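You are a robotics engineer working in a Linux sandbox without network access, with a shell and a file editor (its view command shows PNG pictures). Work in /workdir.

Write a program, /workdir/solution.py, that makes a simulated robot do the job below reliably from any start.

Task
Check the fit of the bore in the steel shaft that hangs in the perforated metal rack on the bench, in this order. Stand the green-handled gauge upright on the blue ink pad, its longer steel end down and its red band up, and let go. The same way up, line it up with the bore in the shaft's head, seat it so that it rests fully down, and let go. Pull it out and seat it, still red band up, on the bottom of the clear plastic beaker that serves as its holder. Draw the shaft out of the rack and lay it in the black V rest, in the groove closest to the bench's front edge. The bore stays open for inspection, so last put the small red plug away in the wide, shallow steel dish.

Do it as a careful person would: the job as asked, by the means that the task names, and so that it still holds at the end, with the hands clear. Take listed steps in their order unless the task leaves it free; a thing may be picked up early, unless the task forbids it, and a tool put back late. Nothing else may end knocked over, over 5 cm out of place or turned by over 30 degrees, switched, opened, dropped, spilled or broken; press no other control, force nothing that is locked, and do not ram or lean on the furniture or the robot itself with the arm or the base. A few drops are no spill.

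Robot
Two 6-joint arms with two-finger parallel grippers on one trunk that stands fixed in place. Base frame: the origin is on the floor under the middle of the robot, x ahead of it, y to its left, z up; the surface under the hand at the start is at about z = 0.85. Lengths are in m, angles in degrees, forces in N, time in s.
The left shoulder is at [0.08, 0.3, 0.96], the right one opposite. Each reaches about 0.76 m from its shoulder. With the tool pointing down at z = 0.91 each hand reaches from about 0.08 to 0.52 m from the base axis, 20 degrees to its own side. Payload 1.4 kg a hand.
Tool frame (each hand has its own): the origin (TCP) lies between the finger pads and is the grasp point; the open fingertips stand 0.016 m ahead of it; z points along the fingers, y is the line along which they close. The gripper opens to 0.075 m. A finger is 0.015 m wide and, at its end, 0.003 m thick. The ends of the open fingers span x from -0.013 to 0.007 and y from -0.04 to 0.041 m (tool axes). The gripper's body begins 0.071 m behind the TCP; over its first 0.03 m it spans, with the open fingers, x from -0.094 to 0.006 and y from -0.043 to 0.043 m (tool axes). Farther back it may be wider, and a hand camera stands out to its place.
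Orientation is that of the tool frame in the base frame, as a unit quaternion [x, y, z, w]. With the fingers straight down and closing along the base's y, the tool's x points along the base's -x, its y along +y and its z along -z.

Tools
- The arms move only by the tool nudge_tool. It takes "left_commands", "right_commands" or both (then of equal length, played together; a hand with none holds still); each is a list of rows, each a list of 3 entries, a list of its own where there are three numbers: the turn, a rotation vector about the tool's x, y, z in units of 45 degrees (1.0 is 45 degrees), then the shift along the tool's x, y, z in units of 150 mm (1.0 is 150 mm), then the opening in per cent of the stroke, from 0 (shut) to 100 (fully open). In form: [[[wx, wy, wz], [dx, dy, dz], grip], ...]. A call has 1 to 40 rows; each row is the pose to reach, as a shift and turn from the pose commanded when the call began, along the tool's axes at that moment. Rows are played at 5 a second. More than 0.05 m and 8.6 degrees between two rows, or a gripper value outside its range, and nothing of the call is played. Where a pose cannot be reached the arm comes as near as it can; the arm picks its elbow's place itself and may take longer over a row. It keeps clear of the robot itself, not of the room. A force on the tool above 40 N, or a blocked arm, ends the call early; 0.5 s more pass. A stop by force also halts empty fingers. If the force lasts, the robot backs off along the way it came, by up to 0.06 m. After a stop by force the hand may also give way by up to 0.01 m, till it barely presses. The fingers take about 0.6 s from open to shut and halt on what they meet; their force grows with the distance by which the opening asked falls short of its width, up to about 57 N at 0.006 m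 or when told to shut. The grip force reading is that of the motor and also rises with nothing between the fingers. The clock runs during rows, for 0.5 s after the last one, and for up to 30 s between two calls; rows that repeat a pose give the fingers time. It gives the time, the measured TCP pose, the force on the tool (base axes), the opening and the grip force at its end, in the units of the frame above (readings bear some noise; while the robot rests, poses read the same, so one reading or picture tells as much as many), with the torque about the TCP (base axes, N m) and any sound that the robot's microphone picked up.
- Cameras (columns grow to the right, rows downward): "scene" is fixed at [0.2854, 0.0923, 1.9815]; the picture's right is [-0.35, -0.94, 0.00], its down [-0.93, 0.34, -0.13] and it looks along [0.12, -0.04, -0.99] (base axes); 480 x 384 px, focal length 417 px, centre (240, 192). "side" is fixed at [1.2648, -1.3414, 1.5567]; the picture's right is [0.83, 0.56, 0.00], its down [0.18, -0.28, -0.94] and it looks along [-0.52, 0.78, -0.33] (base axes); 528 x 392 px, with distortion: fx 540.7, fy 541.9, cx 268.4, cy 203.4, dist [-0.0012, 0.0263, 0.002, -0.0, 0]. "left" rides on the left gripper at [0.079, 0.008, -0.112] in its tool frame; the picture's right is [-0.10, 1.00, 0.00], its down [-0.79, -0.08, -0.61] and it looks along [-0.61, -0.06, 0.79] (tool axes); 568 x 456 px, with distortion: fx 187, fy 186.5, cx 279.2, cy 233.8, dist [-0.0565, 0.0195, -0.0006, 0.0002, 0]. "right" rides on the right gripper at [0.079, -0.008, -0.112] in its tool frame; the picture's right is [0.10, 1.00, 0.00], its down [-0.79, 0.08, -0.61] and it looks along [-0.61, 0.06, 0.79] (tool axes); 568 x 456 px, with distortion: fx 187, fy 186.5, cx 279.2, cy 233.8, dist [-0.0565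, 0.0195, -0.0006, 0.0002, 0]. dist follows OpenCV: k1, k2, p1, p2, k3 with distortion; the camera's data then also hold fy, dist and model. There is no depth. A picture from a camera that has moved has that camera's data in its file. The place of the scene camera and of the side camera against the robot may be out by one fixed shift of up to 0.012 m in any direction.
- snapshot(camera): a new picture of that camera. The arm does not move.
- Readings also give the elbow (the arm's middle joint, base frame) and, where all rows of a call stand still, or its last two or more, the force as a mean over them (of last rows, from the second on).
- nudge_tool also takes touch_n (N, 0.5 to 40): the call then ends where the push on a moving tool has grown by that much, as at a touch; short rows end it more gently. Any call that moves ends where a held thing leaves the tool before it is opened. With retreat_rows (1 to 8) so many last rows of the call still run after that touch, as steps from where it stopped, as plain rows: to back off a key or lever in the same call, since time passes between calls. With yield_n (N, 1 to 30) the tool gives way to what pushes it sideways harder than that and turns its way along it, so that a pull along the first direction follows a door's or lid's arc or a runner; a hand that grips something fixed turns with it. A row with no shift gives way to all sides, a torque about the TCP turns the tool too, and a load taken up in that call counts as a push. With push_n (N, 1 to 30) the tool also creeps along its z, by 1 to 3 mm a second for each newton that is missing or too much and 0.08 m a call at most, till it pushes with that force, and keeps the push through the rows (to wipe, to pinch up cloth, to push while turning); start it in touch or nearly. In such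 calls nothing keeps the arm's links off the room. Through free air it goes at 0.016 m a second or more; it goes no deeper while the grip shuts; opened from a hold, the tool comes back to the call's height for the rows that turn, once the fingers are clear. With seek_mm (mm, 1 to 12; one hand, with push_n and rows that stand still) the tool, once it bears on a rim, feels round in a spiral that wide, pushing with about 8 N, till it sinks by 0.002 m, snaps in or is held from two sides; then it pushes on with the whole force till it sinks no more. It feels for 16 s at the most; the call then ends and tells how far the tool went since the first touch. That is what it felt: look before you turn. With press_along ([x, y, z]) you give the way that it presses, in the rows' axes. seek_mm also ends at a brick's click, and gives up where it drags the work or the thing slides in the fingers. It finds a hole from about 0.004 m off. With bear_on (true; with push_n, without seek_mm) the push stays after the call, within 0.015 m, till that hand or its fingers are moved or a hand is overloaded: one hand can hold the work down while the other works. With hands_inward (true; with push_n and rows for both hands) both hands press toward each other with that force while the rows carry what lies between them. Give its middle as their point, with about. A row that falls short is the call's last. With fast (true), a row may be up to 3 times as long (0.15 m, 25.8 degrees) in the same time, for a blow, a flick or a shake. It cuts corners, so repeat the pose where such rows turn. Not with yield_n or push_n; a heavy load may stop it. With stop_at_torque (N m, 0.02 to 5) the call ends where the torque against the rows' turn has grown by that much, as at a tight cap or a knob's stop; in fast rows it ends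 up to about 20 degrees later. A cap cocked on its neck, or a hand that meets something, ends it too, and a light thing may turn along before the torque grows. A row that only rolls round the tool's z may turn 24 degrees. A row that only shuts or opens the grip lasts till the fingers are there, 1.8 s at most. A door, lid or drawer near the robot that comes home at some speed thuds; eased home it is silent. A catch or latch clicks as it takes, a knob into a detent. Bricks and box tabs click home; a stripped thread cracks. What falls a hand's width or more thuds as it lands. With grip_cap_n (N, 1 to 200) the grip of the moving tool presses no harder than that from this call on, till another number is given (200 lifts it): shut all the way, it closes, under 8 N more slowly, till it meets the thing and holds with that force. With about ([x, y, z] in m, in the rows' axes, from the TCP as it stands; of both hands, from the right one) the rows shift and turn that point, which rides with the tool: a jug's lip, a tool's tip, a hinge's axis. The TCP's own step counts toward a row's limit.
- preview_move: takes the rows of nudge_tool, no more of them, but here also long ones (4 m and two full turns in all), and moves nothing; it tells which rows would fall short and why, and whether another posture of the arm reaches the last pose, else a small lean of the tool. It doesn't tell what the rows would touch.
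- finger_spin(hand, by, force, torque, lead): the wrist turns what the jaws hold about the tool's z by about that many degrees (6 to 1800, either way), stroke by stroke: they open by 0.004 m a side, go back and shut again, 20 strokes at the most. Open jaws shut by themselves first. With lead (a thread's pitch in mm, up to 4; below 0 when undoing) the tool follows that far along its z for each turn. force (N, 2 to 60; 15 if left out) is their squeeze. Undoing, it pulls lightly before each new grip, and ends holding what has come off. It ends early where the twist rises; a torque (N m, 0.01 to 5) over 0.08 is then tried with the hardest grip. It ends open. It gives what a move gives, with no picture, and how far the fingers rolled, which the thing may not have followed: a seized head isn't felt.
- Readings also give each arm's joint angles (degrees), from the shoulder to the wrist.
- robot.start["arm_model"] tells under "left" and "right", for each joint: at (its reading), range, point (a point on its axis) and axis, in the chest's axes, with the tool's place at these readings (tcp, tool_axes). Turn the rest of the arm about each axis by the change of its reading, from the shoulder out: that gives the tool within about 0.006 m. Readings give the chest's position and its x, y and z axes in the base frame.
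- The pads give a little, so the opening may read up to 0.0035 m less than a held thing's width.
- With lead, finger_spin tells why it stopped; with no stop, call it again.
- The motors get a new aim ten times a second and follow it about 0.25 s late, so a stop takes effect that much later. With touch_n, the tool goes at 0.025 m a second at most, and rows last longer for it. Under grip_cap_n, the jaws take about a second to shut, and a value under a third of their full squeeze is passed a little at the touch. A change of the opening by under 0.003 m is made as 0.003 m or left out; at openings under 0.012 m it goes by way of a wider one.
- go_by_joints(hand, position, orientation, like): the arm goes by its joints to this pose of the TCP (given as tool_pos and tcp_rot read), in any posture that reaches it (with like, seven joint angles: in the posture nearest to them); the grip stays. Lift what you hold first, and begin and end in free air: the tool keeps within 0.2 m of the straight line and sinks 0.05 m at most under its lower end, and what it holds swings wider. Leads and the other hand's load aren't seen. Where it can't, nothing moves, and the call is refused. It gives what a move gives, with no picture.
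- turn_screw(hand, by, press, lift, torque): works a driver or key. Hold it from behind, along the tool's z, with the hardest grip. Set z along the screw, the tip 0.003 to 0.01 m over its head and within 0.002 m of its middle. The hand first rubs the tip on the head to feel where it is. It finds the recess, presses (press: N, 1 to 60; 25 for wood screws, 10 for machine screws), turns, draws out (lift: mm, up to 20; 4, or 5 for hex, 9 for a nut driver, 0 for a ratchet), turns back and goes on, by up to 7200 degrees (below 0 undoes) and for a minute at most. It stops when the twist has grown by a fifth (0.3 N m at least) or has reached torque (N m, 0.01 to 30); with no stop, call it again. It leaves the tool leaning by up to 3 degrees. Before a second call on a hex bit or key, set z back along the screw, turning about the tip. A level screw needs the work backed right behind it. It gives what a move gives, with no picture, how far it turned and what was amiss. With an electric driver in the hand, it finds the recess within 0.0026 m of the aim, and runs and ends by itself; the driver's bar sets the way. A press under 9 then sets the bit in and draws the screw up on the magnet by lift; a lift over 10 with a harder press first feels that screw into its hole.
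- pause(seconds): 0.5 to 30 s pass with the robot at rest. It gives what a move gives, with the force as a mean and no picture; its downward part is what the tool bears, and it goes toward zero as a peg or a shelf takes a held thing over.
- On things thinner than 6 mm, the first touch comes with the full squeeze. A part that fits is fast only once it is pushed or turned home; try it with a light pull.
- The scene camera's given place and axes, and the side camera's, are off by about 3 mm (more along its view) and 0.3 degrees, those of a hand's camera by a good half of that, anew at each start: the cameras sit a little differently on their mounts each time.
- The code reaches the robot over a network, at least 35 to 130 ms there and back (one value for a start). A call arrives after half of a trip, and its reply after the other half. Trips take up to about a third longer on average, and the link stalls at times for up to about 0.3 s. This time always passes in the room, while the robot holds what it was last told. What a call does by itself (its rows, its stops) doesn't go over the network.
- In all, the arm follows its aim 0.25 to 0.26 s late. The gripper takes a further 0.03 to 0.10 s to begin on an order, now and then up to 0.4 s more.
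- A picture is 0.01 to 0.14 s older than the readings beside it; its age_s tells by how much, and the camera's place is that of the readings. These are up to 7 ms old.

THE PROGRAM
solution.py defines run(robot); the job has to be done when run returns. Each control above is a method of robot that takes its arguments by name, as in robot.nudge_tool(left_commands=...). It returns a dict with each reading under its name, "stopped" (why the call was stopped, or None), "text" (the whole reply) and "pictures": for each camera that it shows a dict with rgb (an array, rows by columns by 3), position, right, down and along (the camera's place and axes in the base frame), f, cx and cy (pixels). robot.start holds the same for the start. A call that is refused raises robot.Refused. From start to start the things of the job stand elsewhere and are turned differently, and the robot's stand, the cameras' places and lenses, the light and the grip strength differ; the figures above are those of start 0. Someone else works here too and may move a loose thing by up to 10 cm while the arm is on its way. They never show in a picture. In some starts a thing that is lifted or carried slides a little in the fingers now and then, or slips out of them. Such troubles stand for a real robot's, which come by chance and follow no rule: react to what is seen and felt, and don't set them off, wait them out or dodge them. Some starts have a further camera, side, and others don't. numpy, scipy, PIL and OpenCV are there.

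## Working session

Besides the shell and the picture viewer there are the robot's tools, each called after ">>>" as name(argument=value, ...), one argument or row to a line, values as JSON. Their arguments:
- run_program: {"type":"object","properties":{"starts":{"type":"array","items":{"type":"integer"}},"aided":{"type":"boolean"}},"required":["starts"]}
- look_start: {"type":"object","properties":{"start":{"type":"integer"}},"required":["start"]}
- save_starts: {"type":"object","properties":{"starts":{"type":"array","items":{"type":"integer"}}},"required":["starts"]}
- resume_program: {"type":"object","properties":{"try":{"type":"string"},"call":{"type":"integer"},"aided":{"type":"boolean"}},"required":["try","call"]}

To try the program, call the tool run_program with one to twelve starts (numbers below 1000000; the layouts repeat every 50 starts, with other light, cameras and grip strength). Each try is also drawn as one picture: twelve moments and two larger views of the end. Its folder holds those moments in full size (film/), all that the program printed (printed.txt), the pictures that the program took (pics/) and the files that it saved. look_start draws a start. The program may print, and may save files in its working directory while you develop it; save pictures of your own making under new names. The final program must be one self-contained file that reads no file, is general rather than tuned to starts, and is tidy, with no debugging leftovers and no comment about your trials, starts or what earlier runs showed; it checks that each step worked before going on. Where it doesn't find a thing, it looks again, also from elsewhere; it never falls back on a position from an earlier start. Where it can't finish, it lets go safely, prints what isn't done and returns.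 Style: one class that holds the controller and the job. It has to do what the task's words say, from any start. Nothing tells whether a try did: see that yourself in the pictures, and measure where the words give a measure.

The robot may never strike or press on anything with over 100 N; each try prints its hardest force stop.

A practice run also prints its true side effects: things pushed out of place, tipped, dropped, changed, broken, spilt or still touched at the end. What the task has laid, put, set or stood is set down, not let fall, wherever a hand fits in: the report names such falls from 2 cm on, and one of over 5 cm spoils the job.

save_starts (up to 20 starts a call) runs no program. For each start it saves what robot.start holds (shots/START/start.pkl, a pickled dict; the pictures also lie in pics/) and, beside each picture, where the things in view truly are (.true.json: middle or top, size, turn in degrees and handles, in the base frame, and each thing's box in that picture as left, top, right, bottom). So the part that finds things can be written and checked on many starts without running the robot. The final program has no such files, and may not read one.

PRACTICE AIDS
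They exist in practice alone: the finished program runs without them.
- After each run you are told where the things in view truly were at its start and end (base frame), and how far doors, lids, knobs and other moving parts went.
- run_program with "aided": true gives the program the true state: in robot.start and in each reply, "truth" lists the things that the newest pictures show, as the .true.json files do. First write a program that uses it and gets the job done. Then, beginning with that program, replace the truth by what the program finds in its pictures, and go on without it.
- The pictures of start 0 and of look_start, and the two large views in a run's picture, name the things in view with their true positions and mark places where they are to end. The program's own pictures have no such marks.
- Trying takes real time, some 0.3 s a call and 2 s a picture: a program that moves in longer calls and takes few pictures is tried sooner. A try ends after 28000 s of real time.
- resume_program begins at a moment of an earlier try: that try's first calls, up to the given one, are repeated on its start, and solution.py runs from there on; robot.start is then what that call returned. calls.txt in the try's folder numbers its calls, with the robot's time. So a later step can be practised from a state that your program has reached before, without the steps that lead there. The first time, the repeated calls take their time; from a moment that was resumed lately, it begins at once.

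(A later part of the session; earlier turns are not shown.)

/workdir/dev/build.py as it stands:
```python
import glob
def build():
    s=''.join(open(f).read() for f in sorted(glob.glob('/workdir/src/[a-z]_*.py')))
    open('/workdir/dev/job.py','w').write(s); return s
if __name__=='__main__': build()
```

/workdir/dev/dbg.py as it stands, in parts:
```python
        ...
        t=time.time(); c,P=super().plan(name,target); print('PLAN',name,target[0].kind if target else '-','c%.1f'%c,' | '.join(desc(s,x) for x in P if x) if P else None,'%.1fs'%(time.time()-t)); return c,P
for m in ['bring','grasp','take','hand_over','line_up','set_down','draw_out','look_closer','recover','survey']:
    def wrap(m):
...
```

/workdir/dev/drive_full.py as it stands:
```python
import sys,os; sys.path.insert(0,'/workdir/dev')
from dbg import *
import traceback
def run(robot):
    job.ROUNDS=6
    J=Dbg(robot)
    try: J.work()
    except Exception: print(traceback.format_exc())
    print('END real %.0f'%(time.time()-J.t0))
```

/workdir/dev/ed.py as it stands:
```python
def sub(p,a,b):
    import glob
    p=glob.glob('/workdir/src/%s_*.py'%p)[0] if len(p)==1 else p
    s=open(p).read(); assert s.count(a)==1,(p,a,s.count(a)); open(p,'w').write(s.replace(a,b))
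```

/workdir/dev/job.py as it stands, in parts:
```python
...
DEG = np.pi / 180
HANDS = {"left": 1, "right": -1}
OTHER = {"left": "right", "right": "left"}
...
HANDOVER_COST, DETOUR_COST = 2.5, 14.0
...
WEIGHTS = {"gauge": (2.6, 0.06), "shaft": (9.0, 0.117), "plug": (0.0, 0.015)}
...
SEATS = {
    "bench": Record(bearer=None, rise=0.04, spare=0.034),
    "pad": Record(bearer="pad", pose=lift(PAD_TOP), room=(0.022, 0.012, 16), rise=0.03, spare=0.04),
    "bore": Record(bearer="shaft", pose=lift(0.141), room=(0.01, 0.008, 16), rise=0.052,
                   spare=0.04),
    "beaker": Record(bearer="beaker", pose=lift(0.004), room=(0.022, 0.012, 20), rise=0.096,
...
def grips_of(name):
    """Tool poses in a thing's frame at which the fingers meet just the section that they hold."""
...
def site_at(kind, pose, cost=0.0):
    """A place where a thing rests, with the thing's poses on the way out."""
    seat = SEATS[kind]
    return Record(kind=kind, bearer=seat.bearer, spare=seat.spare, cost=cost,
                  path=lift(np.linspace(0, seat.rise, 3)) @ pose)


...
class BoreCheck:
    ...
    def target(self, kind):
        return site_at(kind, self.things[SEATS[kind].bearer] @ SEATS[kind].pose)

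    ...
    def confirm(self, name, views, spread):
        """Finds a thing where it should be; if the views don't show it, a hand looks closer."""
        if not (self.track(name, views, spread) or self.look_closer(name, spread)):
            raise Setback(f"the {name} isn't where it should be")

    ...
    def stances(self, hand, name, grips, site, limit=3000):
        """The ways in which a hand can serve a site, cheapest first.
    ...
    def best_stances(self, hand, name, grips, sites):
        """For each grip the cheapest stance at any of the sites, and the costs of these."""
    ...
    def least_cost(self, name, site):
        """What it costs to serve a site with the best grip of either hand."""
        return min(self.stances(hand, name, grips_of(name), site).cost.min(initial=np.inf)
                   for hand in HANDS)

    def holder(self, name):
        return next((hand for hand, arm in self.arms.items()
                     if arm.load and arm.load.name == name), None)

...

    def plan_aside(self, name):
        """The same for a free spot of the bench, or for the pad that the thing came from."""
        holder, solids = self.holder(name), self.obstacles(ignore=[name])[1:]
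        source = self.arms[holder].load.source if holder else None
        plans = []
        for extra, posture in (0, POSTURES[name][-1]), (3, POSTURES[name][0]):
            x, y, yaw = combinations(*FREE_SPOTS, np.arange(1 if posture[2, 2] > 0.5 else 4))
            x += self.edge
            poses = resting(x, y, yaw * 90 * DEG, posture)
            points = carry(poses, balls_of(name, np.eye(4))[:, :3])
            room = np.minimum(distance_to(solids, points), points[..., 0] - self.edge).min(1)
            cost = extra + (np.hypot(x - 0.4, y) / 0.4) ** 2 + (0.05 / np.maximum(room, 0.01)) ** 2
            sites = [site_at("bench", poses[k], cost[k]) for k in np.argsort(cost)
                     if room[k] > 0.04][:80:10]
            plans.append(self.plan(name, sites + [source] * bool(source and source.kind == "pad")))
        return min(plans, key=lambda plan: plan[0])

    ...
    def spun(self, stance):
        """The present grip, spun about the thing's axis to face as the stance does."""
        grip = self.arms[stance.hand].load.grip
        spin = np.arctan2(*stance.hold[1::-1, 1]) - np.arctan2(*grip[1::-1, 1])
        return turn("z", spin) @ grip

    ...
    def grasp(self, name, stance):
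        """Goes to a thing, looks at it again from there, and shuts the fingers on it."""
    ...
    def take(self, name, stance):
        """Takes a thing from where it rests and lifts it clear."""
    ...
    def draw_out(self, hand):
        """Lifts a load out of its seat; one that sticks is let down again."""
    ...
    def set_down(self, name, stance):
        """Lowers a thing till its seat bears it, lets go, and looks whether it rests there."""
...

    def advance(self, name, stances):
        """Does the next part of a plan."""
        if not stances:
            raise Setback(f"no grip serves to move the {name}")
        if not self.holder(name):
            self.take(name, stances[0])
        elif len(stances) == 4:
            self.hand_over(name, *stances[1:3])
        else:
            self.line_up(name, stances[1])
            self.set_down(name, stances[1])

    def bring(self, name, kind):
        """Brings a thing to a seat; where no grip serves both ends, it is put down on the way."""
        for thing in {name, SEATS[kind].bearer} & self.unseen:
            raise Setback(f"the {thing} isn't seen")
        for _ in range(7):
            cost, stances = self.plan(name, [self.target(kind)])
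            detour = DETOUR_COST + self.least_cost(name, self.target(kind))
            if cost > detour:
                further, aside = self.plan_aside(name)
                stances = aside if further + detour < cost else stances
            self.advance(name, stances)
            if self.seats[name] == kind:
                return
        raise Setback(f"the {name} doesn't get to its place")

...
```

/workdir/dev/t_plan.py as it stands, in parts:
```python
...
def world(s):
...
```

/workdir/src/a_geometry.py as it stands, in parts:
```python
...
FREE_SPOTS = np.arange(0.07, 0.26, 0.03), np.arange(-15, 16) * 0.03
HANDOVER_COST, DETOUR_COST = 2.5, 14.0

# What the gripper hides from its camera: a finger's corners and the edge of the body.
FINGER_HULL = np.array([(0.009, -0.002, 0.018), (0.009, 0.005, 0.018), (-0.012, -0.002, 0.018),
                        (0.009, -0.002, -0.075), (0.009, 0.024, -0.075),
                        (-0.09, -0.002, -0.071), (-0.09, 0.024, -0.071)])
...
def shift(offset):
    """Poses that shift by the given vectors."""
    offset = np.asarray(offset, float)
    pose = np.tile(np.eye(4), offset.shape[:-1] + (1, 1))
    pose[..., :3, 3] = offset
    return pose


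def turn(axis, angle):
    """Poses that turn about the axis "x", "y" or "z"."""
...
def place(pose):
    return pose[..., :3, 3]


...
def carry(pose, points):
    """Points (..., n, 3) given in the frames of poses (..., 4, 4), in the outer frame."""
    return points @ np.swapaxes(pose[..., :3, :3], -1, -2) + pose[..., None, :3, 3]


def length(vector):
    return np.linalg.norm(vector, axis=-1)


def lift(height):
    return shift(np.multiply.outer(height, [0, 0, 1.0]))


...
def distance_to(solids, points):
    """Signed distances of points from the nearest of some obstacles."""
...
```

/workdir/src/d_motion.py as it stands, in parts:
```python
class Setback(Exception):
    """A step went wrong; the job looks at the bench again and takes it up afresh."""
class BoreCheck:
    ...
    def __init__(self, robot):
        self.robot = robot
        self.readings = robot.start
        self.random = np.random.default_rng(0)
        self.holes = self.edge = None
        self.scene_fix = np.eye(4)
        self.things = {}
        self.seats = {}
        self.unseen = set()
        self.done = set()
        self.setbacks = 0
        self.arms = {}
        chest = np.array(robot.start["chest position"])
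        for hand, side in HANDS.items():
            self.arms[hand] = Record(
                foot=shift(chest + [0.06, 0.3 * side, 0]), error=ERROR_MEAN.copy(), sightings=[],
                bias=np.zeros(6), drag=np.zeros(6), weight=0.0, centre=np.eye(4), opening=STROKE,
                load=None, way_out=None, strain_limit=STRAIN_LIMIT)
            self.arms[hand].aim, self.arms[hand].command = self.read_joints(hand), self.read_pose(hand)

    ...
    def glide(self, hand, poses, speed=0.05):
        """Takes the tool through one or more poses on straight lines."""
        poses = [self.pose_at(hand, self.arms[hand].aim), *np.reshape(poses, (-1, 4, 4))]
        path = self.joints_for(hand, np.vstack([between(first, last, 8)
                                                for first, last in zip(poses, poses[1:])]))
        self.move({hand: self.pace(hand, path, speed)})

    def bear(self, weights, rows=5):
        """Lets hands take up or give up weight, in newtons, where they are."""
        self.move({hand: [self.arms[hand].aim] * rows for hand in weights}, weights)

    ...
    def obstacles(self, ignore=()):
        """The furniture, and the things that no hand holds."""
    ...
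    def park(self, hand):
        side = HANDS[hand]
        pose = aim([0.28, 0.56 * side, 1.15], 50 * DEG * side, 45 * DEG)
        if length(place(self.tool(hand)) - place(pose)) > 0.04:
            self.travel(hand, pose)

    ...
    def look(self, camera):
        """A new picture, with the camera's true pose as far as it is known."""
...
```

```bash
cd /workdir; tail -12 runs/039_start12/log.txt | cut -c1-150; tail -16 runs/039_start12/calls.txt | cut -c1-120; dev/lg 037_start12 '^PLAN gauge bore' 200 | sed -n '1p;/set_down/,$p' | head -22 | cut -c1-120
```

```text
    self.nudge({hand: poses[first:first + 40] for hand, poses in plans.items()})
    ~~~~~~~~~~^^^^^^^^^^^^^^^^^^^^^^^^^^^^^^^^^^^^^^^^^^^^^^^^^^^^^^^^^^^^^^^^^^
  File "/workdir/dev/job.py", line 891, in nudge
    self.call("nudge_tool", {hand: poses[-1] for hand, poses in plans.items()}, **rows)
    ~~~~~~~~~^^^^^^^^^^^^^^^^^^^^^^^^^^^^^^^^^^^^^^^^^^^^^^^^^^^^^^^^^^^^^^^^^^^^^^^^^^
  File "/workdir/dev/dbg.py", line 17, in call
    try: o=super().call(control,commands,**k)
           ~~~~~~~~~~~~^^^^^^^^^^^^^^^^^^^^^^
  File "/workdir/dev/job.py", line 870, in call
    raise Setback(f"a move ended early: {stop}")
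job.Setback: a move ended early: stopped in row 2 (right hand): the arm was blocked; the commanded pose is now the measured one

72 165.2 s nudge_tool
73 167.9 s nudge_tool
74 168.9 s nudge_tool
75 170.8 s nudge_tool
76 172.9 s nudge_tool
77 174.9 s nudge_tool
78 176.8 s nudge_tool
79 177.8 s nudge_tool
80 177.8 s snapshot
81 178.6 s go_by_joints
82 179.5 s go_by_joints
83 180.4 s nudge_tool
84 181.4 s nudge_tool
85 184.8 s nudge_tool
86 185.7 s nudge_tool
87 187.2 s nudge_tool
PLAN gauge bore c5.0 r:pad g128 l 0 p 0 q5 -35 q6 1 | r:bore g128 l 0 p 0 q5 5 q6 1 3.0s
 > set_down gauge
 #73 t167.9 r n11 at [683.7 -30.7 1168.9] miss [-0. -0.2 -2.5] gap 27.0 w2.6 T[697 -17 1110]/7
 #74 t169.9 r n7 at [684.2 -30.8 1164.6] miss [0.4 -0.3 1.2] gap 26.7 w2.6 T[697 -17 1107]/7
 #75 t171.8 r n7 at [683.5 -31.2 1163.6] miss [0.2 -0.5 0.7] gap 26.7 w1.4 T[697 -18 1107]/8
 #76 t173.8 r n7 at [678.2 -33.4 1163.3] miss [0.8 -0.1 0.9] gap 26.7 w1.4 T[692 -20 1106]/8
 #77 t175.8 r n7 at [693. -28.1 1156.7] miss [0.7 -1.3 -7.] gap 26.7 w1.4 T[700 -19 1099]/0
 #78 t176.7 r n0 at [695.6 -27.5 1153.7] miss [1.3 -1.6 1.3] gap 26.7 w1.6 T[703 -18 1095]/0
 #79 t177.4 r n0 at [695.4 -25.7 1152.8] miss [0.9 0.2 3.6] gap 26.7 w1.6 T[703 -18 1094]/1
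 #80 t178.2 r n0 at [695.5 -26.1 1150.8] miss [0.7 -0.1 2.3] gap 26.7 w1.3 T[703 -18 1093]/1
 #81 t179.0 r n0 at [694.3 -25.7 1143.9] miss [0.1 0.7 -2.7] gap 26.7 w1.0 T[702 -18 1085]/0
 #82 t179.8 r n0 at [694.4 -27.2 1143.1] miss [0.1 -0.8 3.7] gap 26.7 w1.6 T[702 -19 1085]/1
 #83 t180.6 r n0 at [694.8 -28. 1142.1] miss [0.2 -1.5 3.3] gap 26.7 w1.3 T[702 -19 1084]/1
 #84 t181.3 r n0 at [694.1 -27.6 1142.7] miss [-0.1 -0.7 5.3] gap 26.7 w1.0 T[702 -19 1084]/1
 #85 t182.1 r n0 at [693.6 -27.8 1142.3] miss [0.4 -0.9 4.3] gap 26.7 w0.7 T[701 -19 1084]/1
 #86 t182.9 r n0 at [692.8 -27. 1136.1] miss [-0.1 -0.8 -2.] gap 26.7 w0.4 T[701 -20 1079]/1
 #87 t183.7 r n0 at [692.4 -27. 1130.3] miss [-0.5 -0.8 -1.3] gap 26.7 w1.3 T[701 -20 1072]/1
 #88 t184.4 r n0 at [693.2 -26.6 1129.9] miss [0.2 -0.4 2.8] gap 26.7 w1.6 T[702 -19 1072]/1
 #89 t186.0 r n5 at [693.4 -26.3 1128.3] miss [0.4 -0.1 1.2] gap 26.7 w-1.0 T[702 -19 1072]/1
 #90 t187.6 r n5 at [693.5 -26.2 1128.6] miss [0.4 -0. 1.5] gap 26.7 w0.0 T[702 -19 1072]/1
 #91 t189.1 r n3 at [693.2 -26.3 1126.1] miss [0.2 -0.1 -1.] gap 67.6 w0.0 
 #92 t191.7 r n10 at [643.4 -47.6 1122.8] miss [1.2 -0.2 -2.9] gap 67.6 w0.0 
```

```bash
cd /workdir/dev; cat > t_28.py <<'EOF'
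from t_plan import *
for s in eval(sys.argv[1]):
    J=world(s); th=J.things; J.now='shaft'
    th['gauge']=J.target('beaker').path[0]; J.seats['gauge']='beaker'; tg=J.target('rest')
    print(s,'beaker',mm(place(th['beaker'])),'rest',mm(place(th['rest'])),'pad',mm(place(th['pad'])),'hole0',mm(J.holes[0]),'cost %.1f'%J.least_cost('shaft',tg))
    if len(sys.argv)>2:
        g=th.pop('gauge'); print(' no gauge %.1f'%J.least_cost('shaft',tg)); b=th.pop('beaker'); print(' no beaker %.1f'%J.least_cost('shaft',tg))
        for d in [(0,0.02),(0,-0.02),(-0.02,0),(0,0.035),(0,-0.035),(-0.035,0),(-0.025,0.025)]:
            th['gauge']=shift([*d,0])@g; th['beaker']=shift([*d,0])@b; print(d,'%.1f'%J.least_cost('shaft',tg))
        th['gauge'],th['beaker']=g,b
        flip=site_at('rest',tg.path[0]@lift(0.1795)@turn('x',np.pi)); print('flipped %.1f'%J.least_cost('shaft',flip))
        for dy in (-0.01,0.01,0.02): print(dy,'%.1f'%J.least_cost('shaft',site_at('rest',shift([0,dy,0])@tg.path[0])))
EOF
OMP_NUM_THREADS=1 python t_28.py "[28,46]" x
```

```text
28 beaker [ 530. -251.  850.] rest [ 610. -250.  850.] pad [ 378. -260.  850.] hole0 [650.  -76.8 990. ] cost inf
 no gauge inf
 no beaker 1.3
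(0, 0.02) 976.5
(0, -0.02) inf
(-0.02, 0) 271.5
(0, 0.035) 10.1
(0, -0.035) 17.4
(-0.035, 0) 6.1
(-0.025, 0.025) 4.0
flipped 846.7
-0.01 inf
0.01 inf
0.02 15.1
46 beaker [ 549. -179.  850.] rest [ 610. -250.  850.] pad [ 484. -293.  850.] hole0 [650.  -76.8 990. ] cost 1.9
 no gauge 1.3
 no beaker 1.3
(0, 0.02) 1.5
(0, -0.02) 2.5
(-0.02, 0) 1.8
(0, 0.035) 1.4
(0, -0.035) 33.3
(-0.035, 0) 1.4
(-0.025, 0.025) 1.4
flipped 1.5
-0.01 1.8
0.01 2.1
0.02 2.4
```

```bash
cd /workdir/dev; cat > /tmp/e.py <<'EOF'
from ed import sub
sub('g','''    def advance(self, name, stances):''','''    def make_room(self, site):
        """Draws the beaker a little aside by the gauge in it, where it bars the shaft's way."""
        spot = self.spot_for_beaker(site)
        gauge, way = self.things["gauge"], spot - place(self.things["beaker"])
        if length(way) < 0.01:
            return
        path = shift([place(gauge), spot + 0.012 * way / length(way), spot])
        path[:, 2, 3] = gauge[2, 3] + np.array([0, 0.003, 0.003])
        way_aside = Record(kind="beaker", spare=SEATS["beaker"].spare, cost=0.0, path=path)
        grips = grips_of("gauge")
        found = [self.best_stances(hand, "gauge", grips, [way_aside]) for hand in HANDS]
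        totals = np.array([grips.cost + costs for _, costs in found])
        if np.isinf(totals.min()):
            raise Setback("no grip serves to draw the beaker aside")
        side, number = np.unravel_index(totals.argmin(), totals.shape)
        stance = found[side][0][number]
        self.park(OTHER[stance.hand])
        self.grasp("gauge", stance)
        self.bear({stance.hand: WEIGHTS["gauge"][0]})
        self.glide(stance.hand, path[1:] @ self.spun(stance), 0.02)
        self.things["beaker"] = shift(spot)
        self.confirm("beaker", [self.look(stance.hand), self.look("scene")], (0, 0, 0, 4, 4, 0))
        stance.site = self.target("beaker")
        self.set_down("gauge", stance)

    def advance(self, name, stances):''')
sub('f','''    def plan_aside(self, name):''','''    def spot_for_beaker(self, site):
        """Where, close to its own place, the beaker leaves the best way to the shaft's site."""
        before, angles = dict(self.things), np.arange(0, 360, 30) * DEG
        here = place(before["beaker"])
        if self.beaker_home is None:
            self.beaker_home = here
        spots = self.beaker_home + carry(turn("z", angles), np.array([(BEAKER_SHIFT, 0, 0)]))[:, 0]
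        room = distance_to(self.obstacles(ignore=["beaker", "gauge"])[1:], spots + [0, 0, 0.01])
        spots, costs = [here, *spots[(room > 0.042) & (spots[:, 0] > self.edge + 0.05)]], []
        for spot in spots:
            self.things.update({name: shift(spot - here) @ before[name]
                                for name in ("beaker", "gauge")})
            costs.append(self.least_cost("shaft", site) * (0.5 if spot is here else 1))
        self.things = before
        return spots[np.argmin(costs)]

    def plan_aside(self, name):''')
sub('g','''        for _ in range(7):
            cost, stances''','''        if kind == "rest" and not self.holder(name) and self.least_cost(
                name, self.target(kind)) > CRAMPED_COST:
            self.make_room(self.target(kind))
        for _ in range(7):
            cost, stances''')
sub('d','self.holes = self.edge = None','self.holes = self.edge = self.beaker_home = None')
sub('a','''HANDOVER_COST, DETOUR_COST = 2.5, 14.0
''','''HANDOVER_COST, DETOUR_COST = 2.5, 14.0

# From what cost on the way to the V rest counts as barred, and how far the beaker then yields.
CRAMPED_COST, BEAKER_SHIFT = 10.0, 0.036
''')
EOF
PYTHONPATH=. python /tmp/e.py && python build.py; cp drive_full.py ../solution.py; cat > /tmp/t.py <<'EOF'
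from t_plan import *
J=world(28); th=J.things; th['gauge']=J.target('beaker').path[0]; J.seats['gauge']='beaker'; t=time.time(); print(J.spot_for_beaker(J.target('rest')),time.time()-t)
EOF
OMP_NUM_THREADS=1 PYTHONPATH=. python /tmp/t.py
```

```text
Traceback (most recent call last):
  File "/tmp/t.py", line 1, in <module>
    from t_plan import *
  File "/workdir/dev/t_plan.py", line 1, in <module>
    from show import *
  File "/workdir/dev/show.py", line 2, in <module>
    from dbg import *
  File "/workdir/dev/dbg.py", line 3, in <module>
    import job
  File "/workdir/dev/job.py", line 12, in <module>
    import cv2
ModuleNotFoundError: No module named 'cv2'
```

```bash
cd /workdir/dev; cp /tmp/t.py t_tmp.py; OMP_NUM_THREADS=1 python t_tmp.py
```

```text
[ 0.4988 -0.233   0.85  ] 4.576444149017334
```

```bash
cd /workdir/dev; cat > /tmp/e.py <<'EOF'
from ed import sub
sub('g','''        """Takes a thing from where it rests and lifts it clear."""''','''        """Takes a thing up where it rests, and notes its way out."""''')
sub('g','''        self.seats[name] = None
        self.draw_out(hand)
''','''        self.seats[name] = None
''')
sub('g','''            self.take(name, stances[0])
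''','''            self.take(name, stances[0])
            self.draw_out(stances[0].hand)
''')
sub('g','''        self.park(OTHER[stance.hand])
        self.grasp("gauge", stance)
        self.bear({stance.hand: WEIGHTS["gauge"][0]})
''','''        stance.site = site_at("beaker", gauge)
        self.done.discard("beaker")
        self.take("gauge", stance)
''')
EOF
PYTHONPATH=. python /tmp/e.py && python build.py; sed -i "s/'look_closer','recover','survey'\]/'look_closer','recover','survey','make_room']/" dbg.py; grep -c make_room dbg.py
```

```text
1
```

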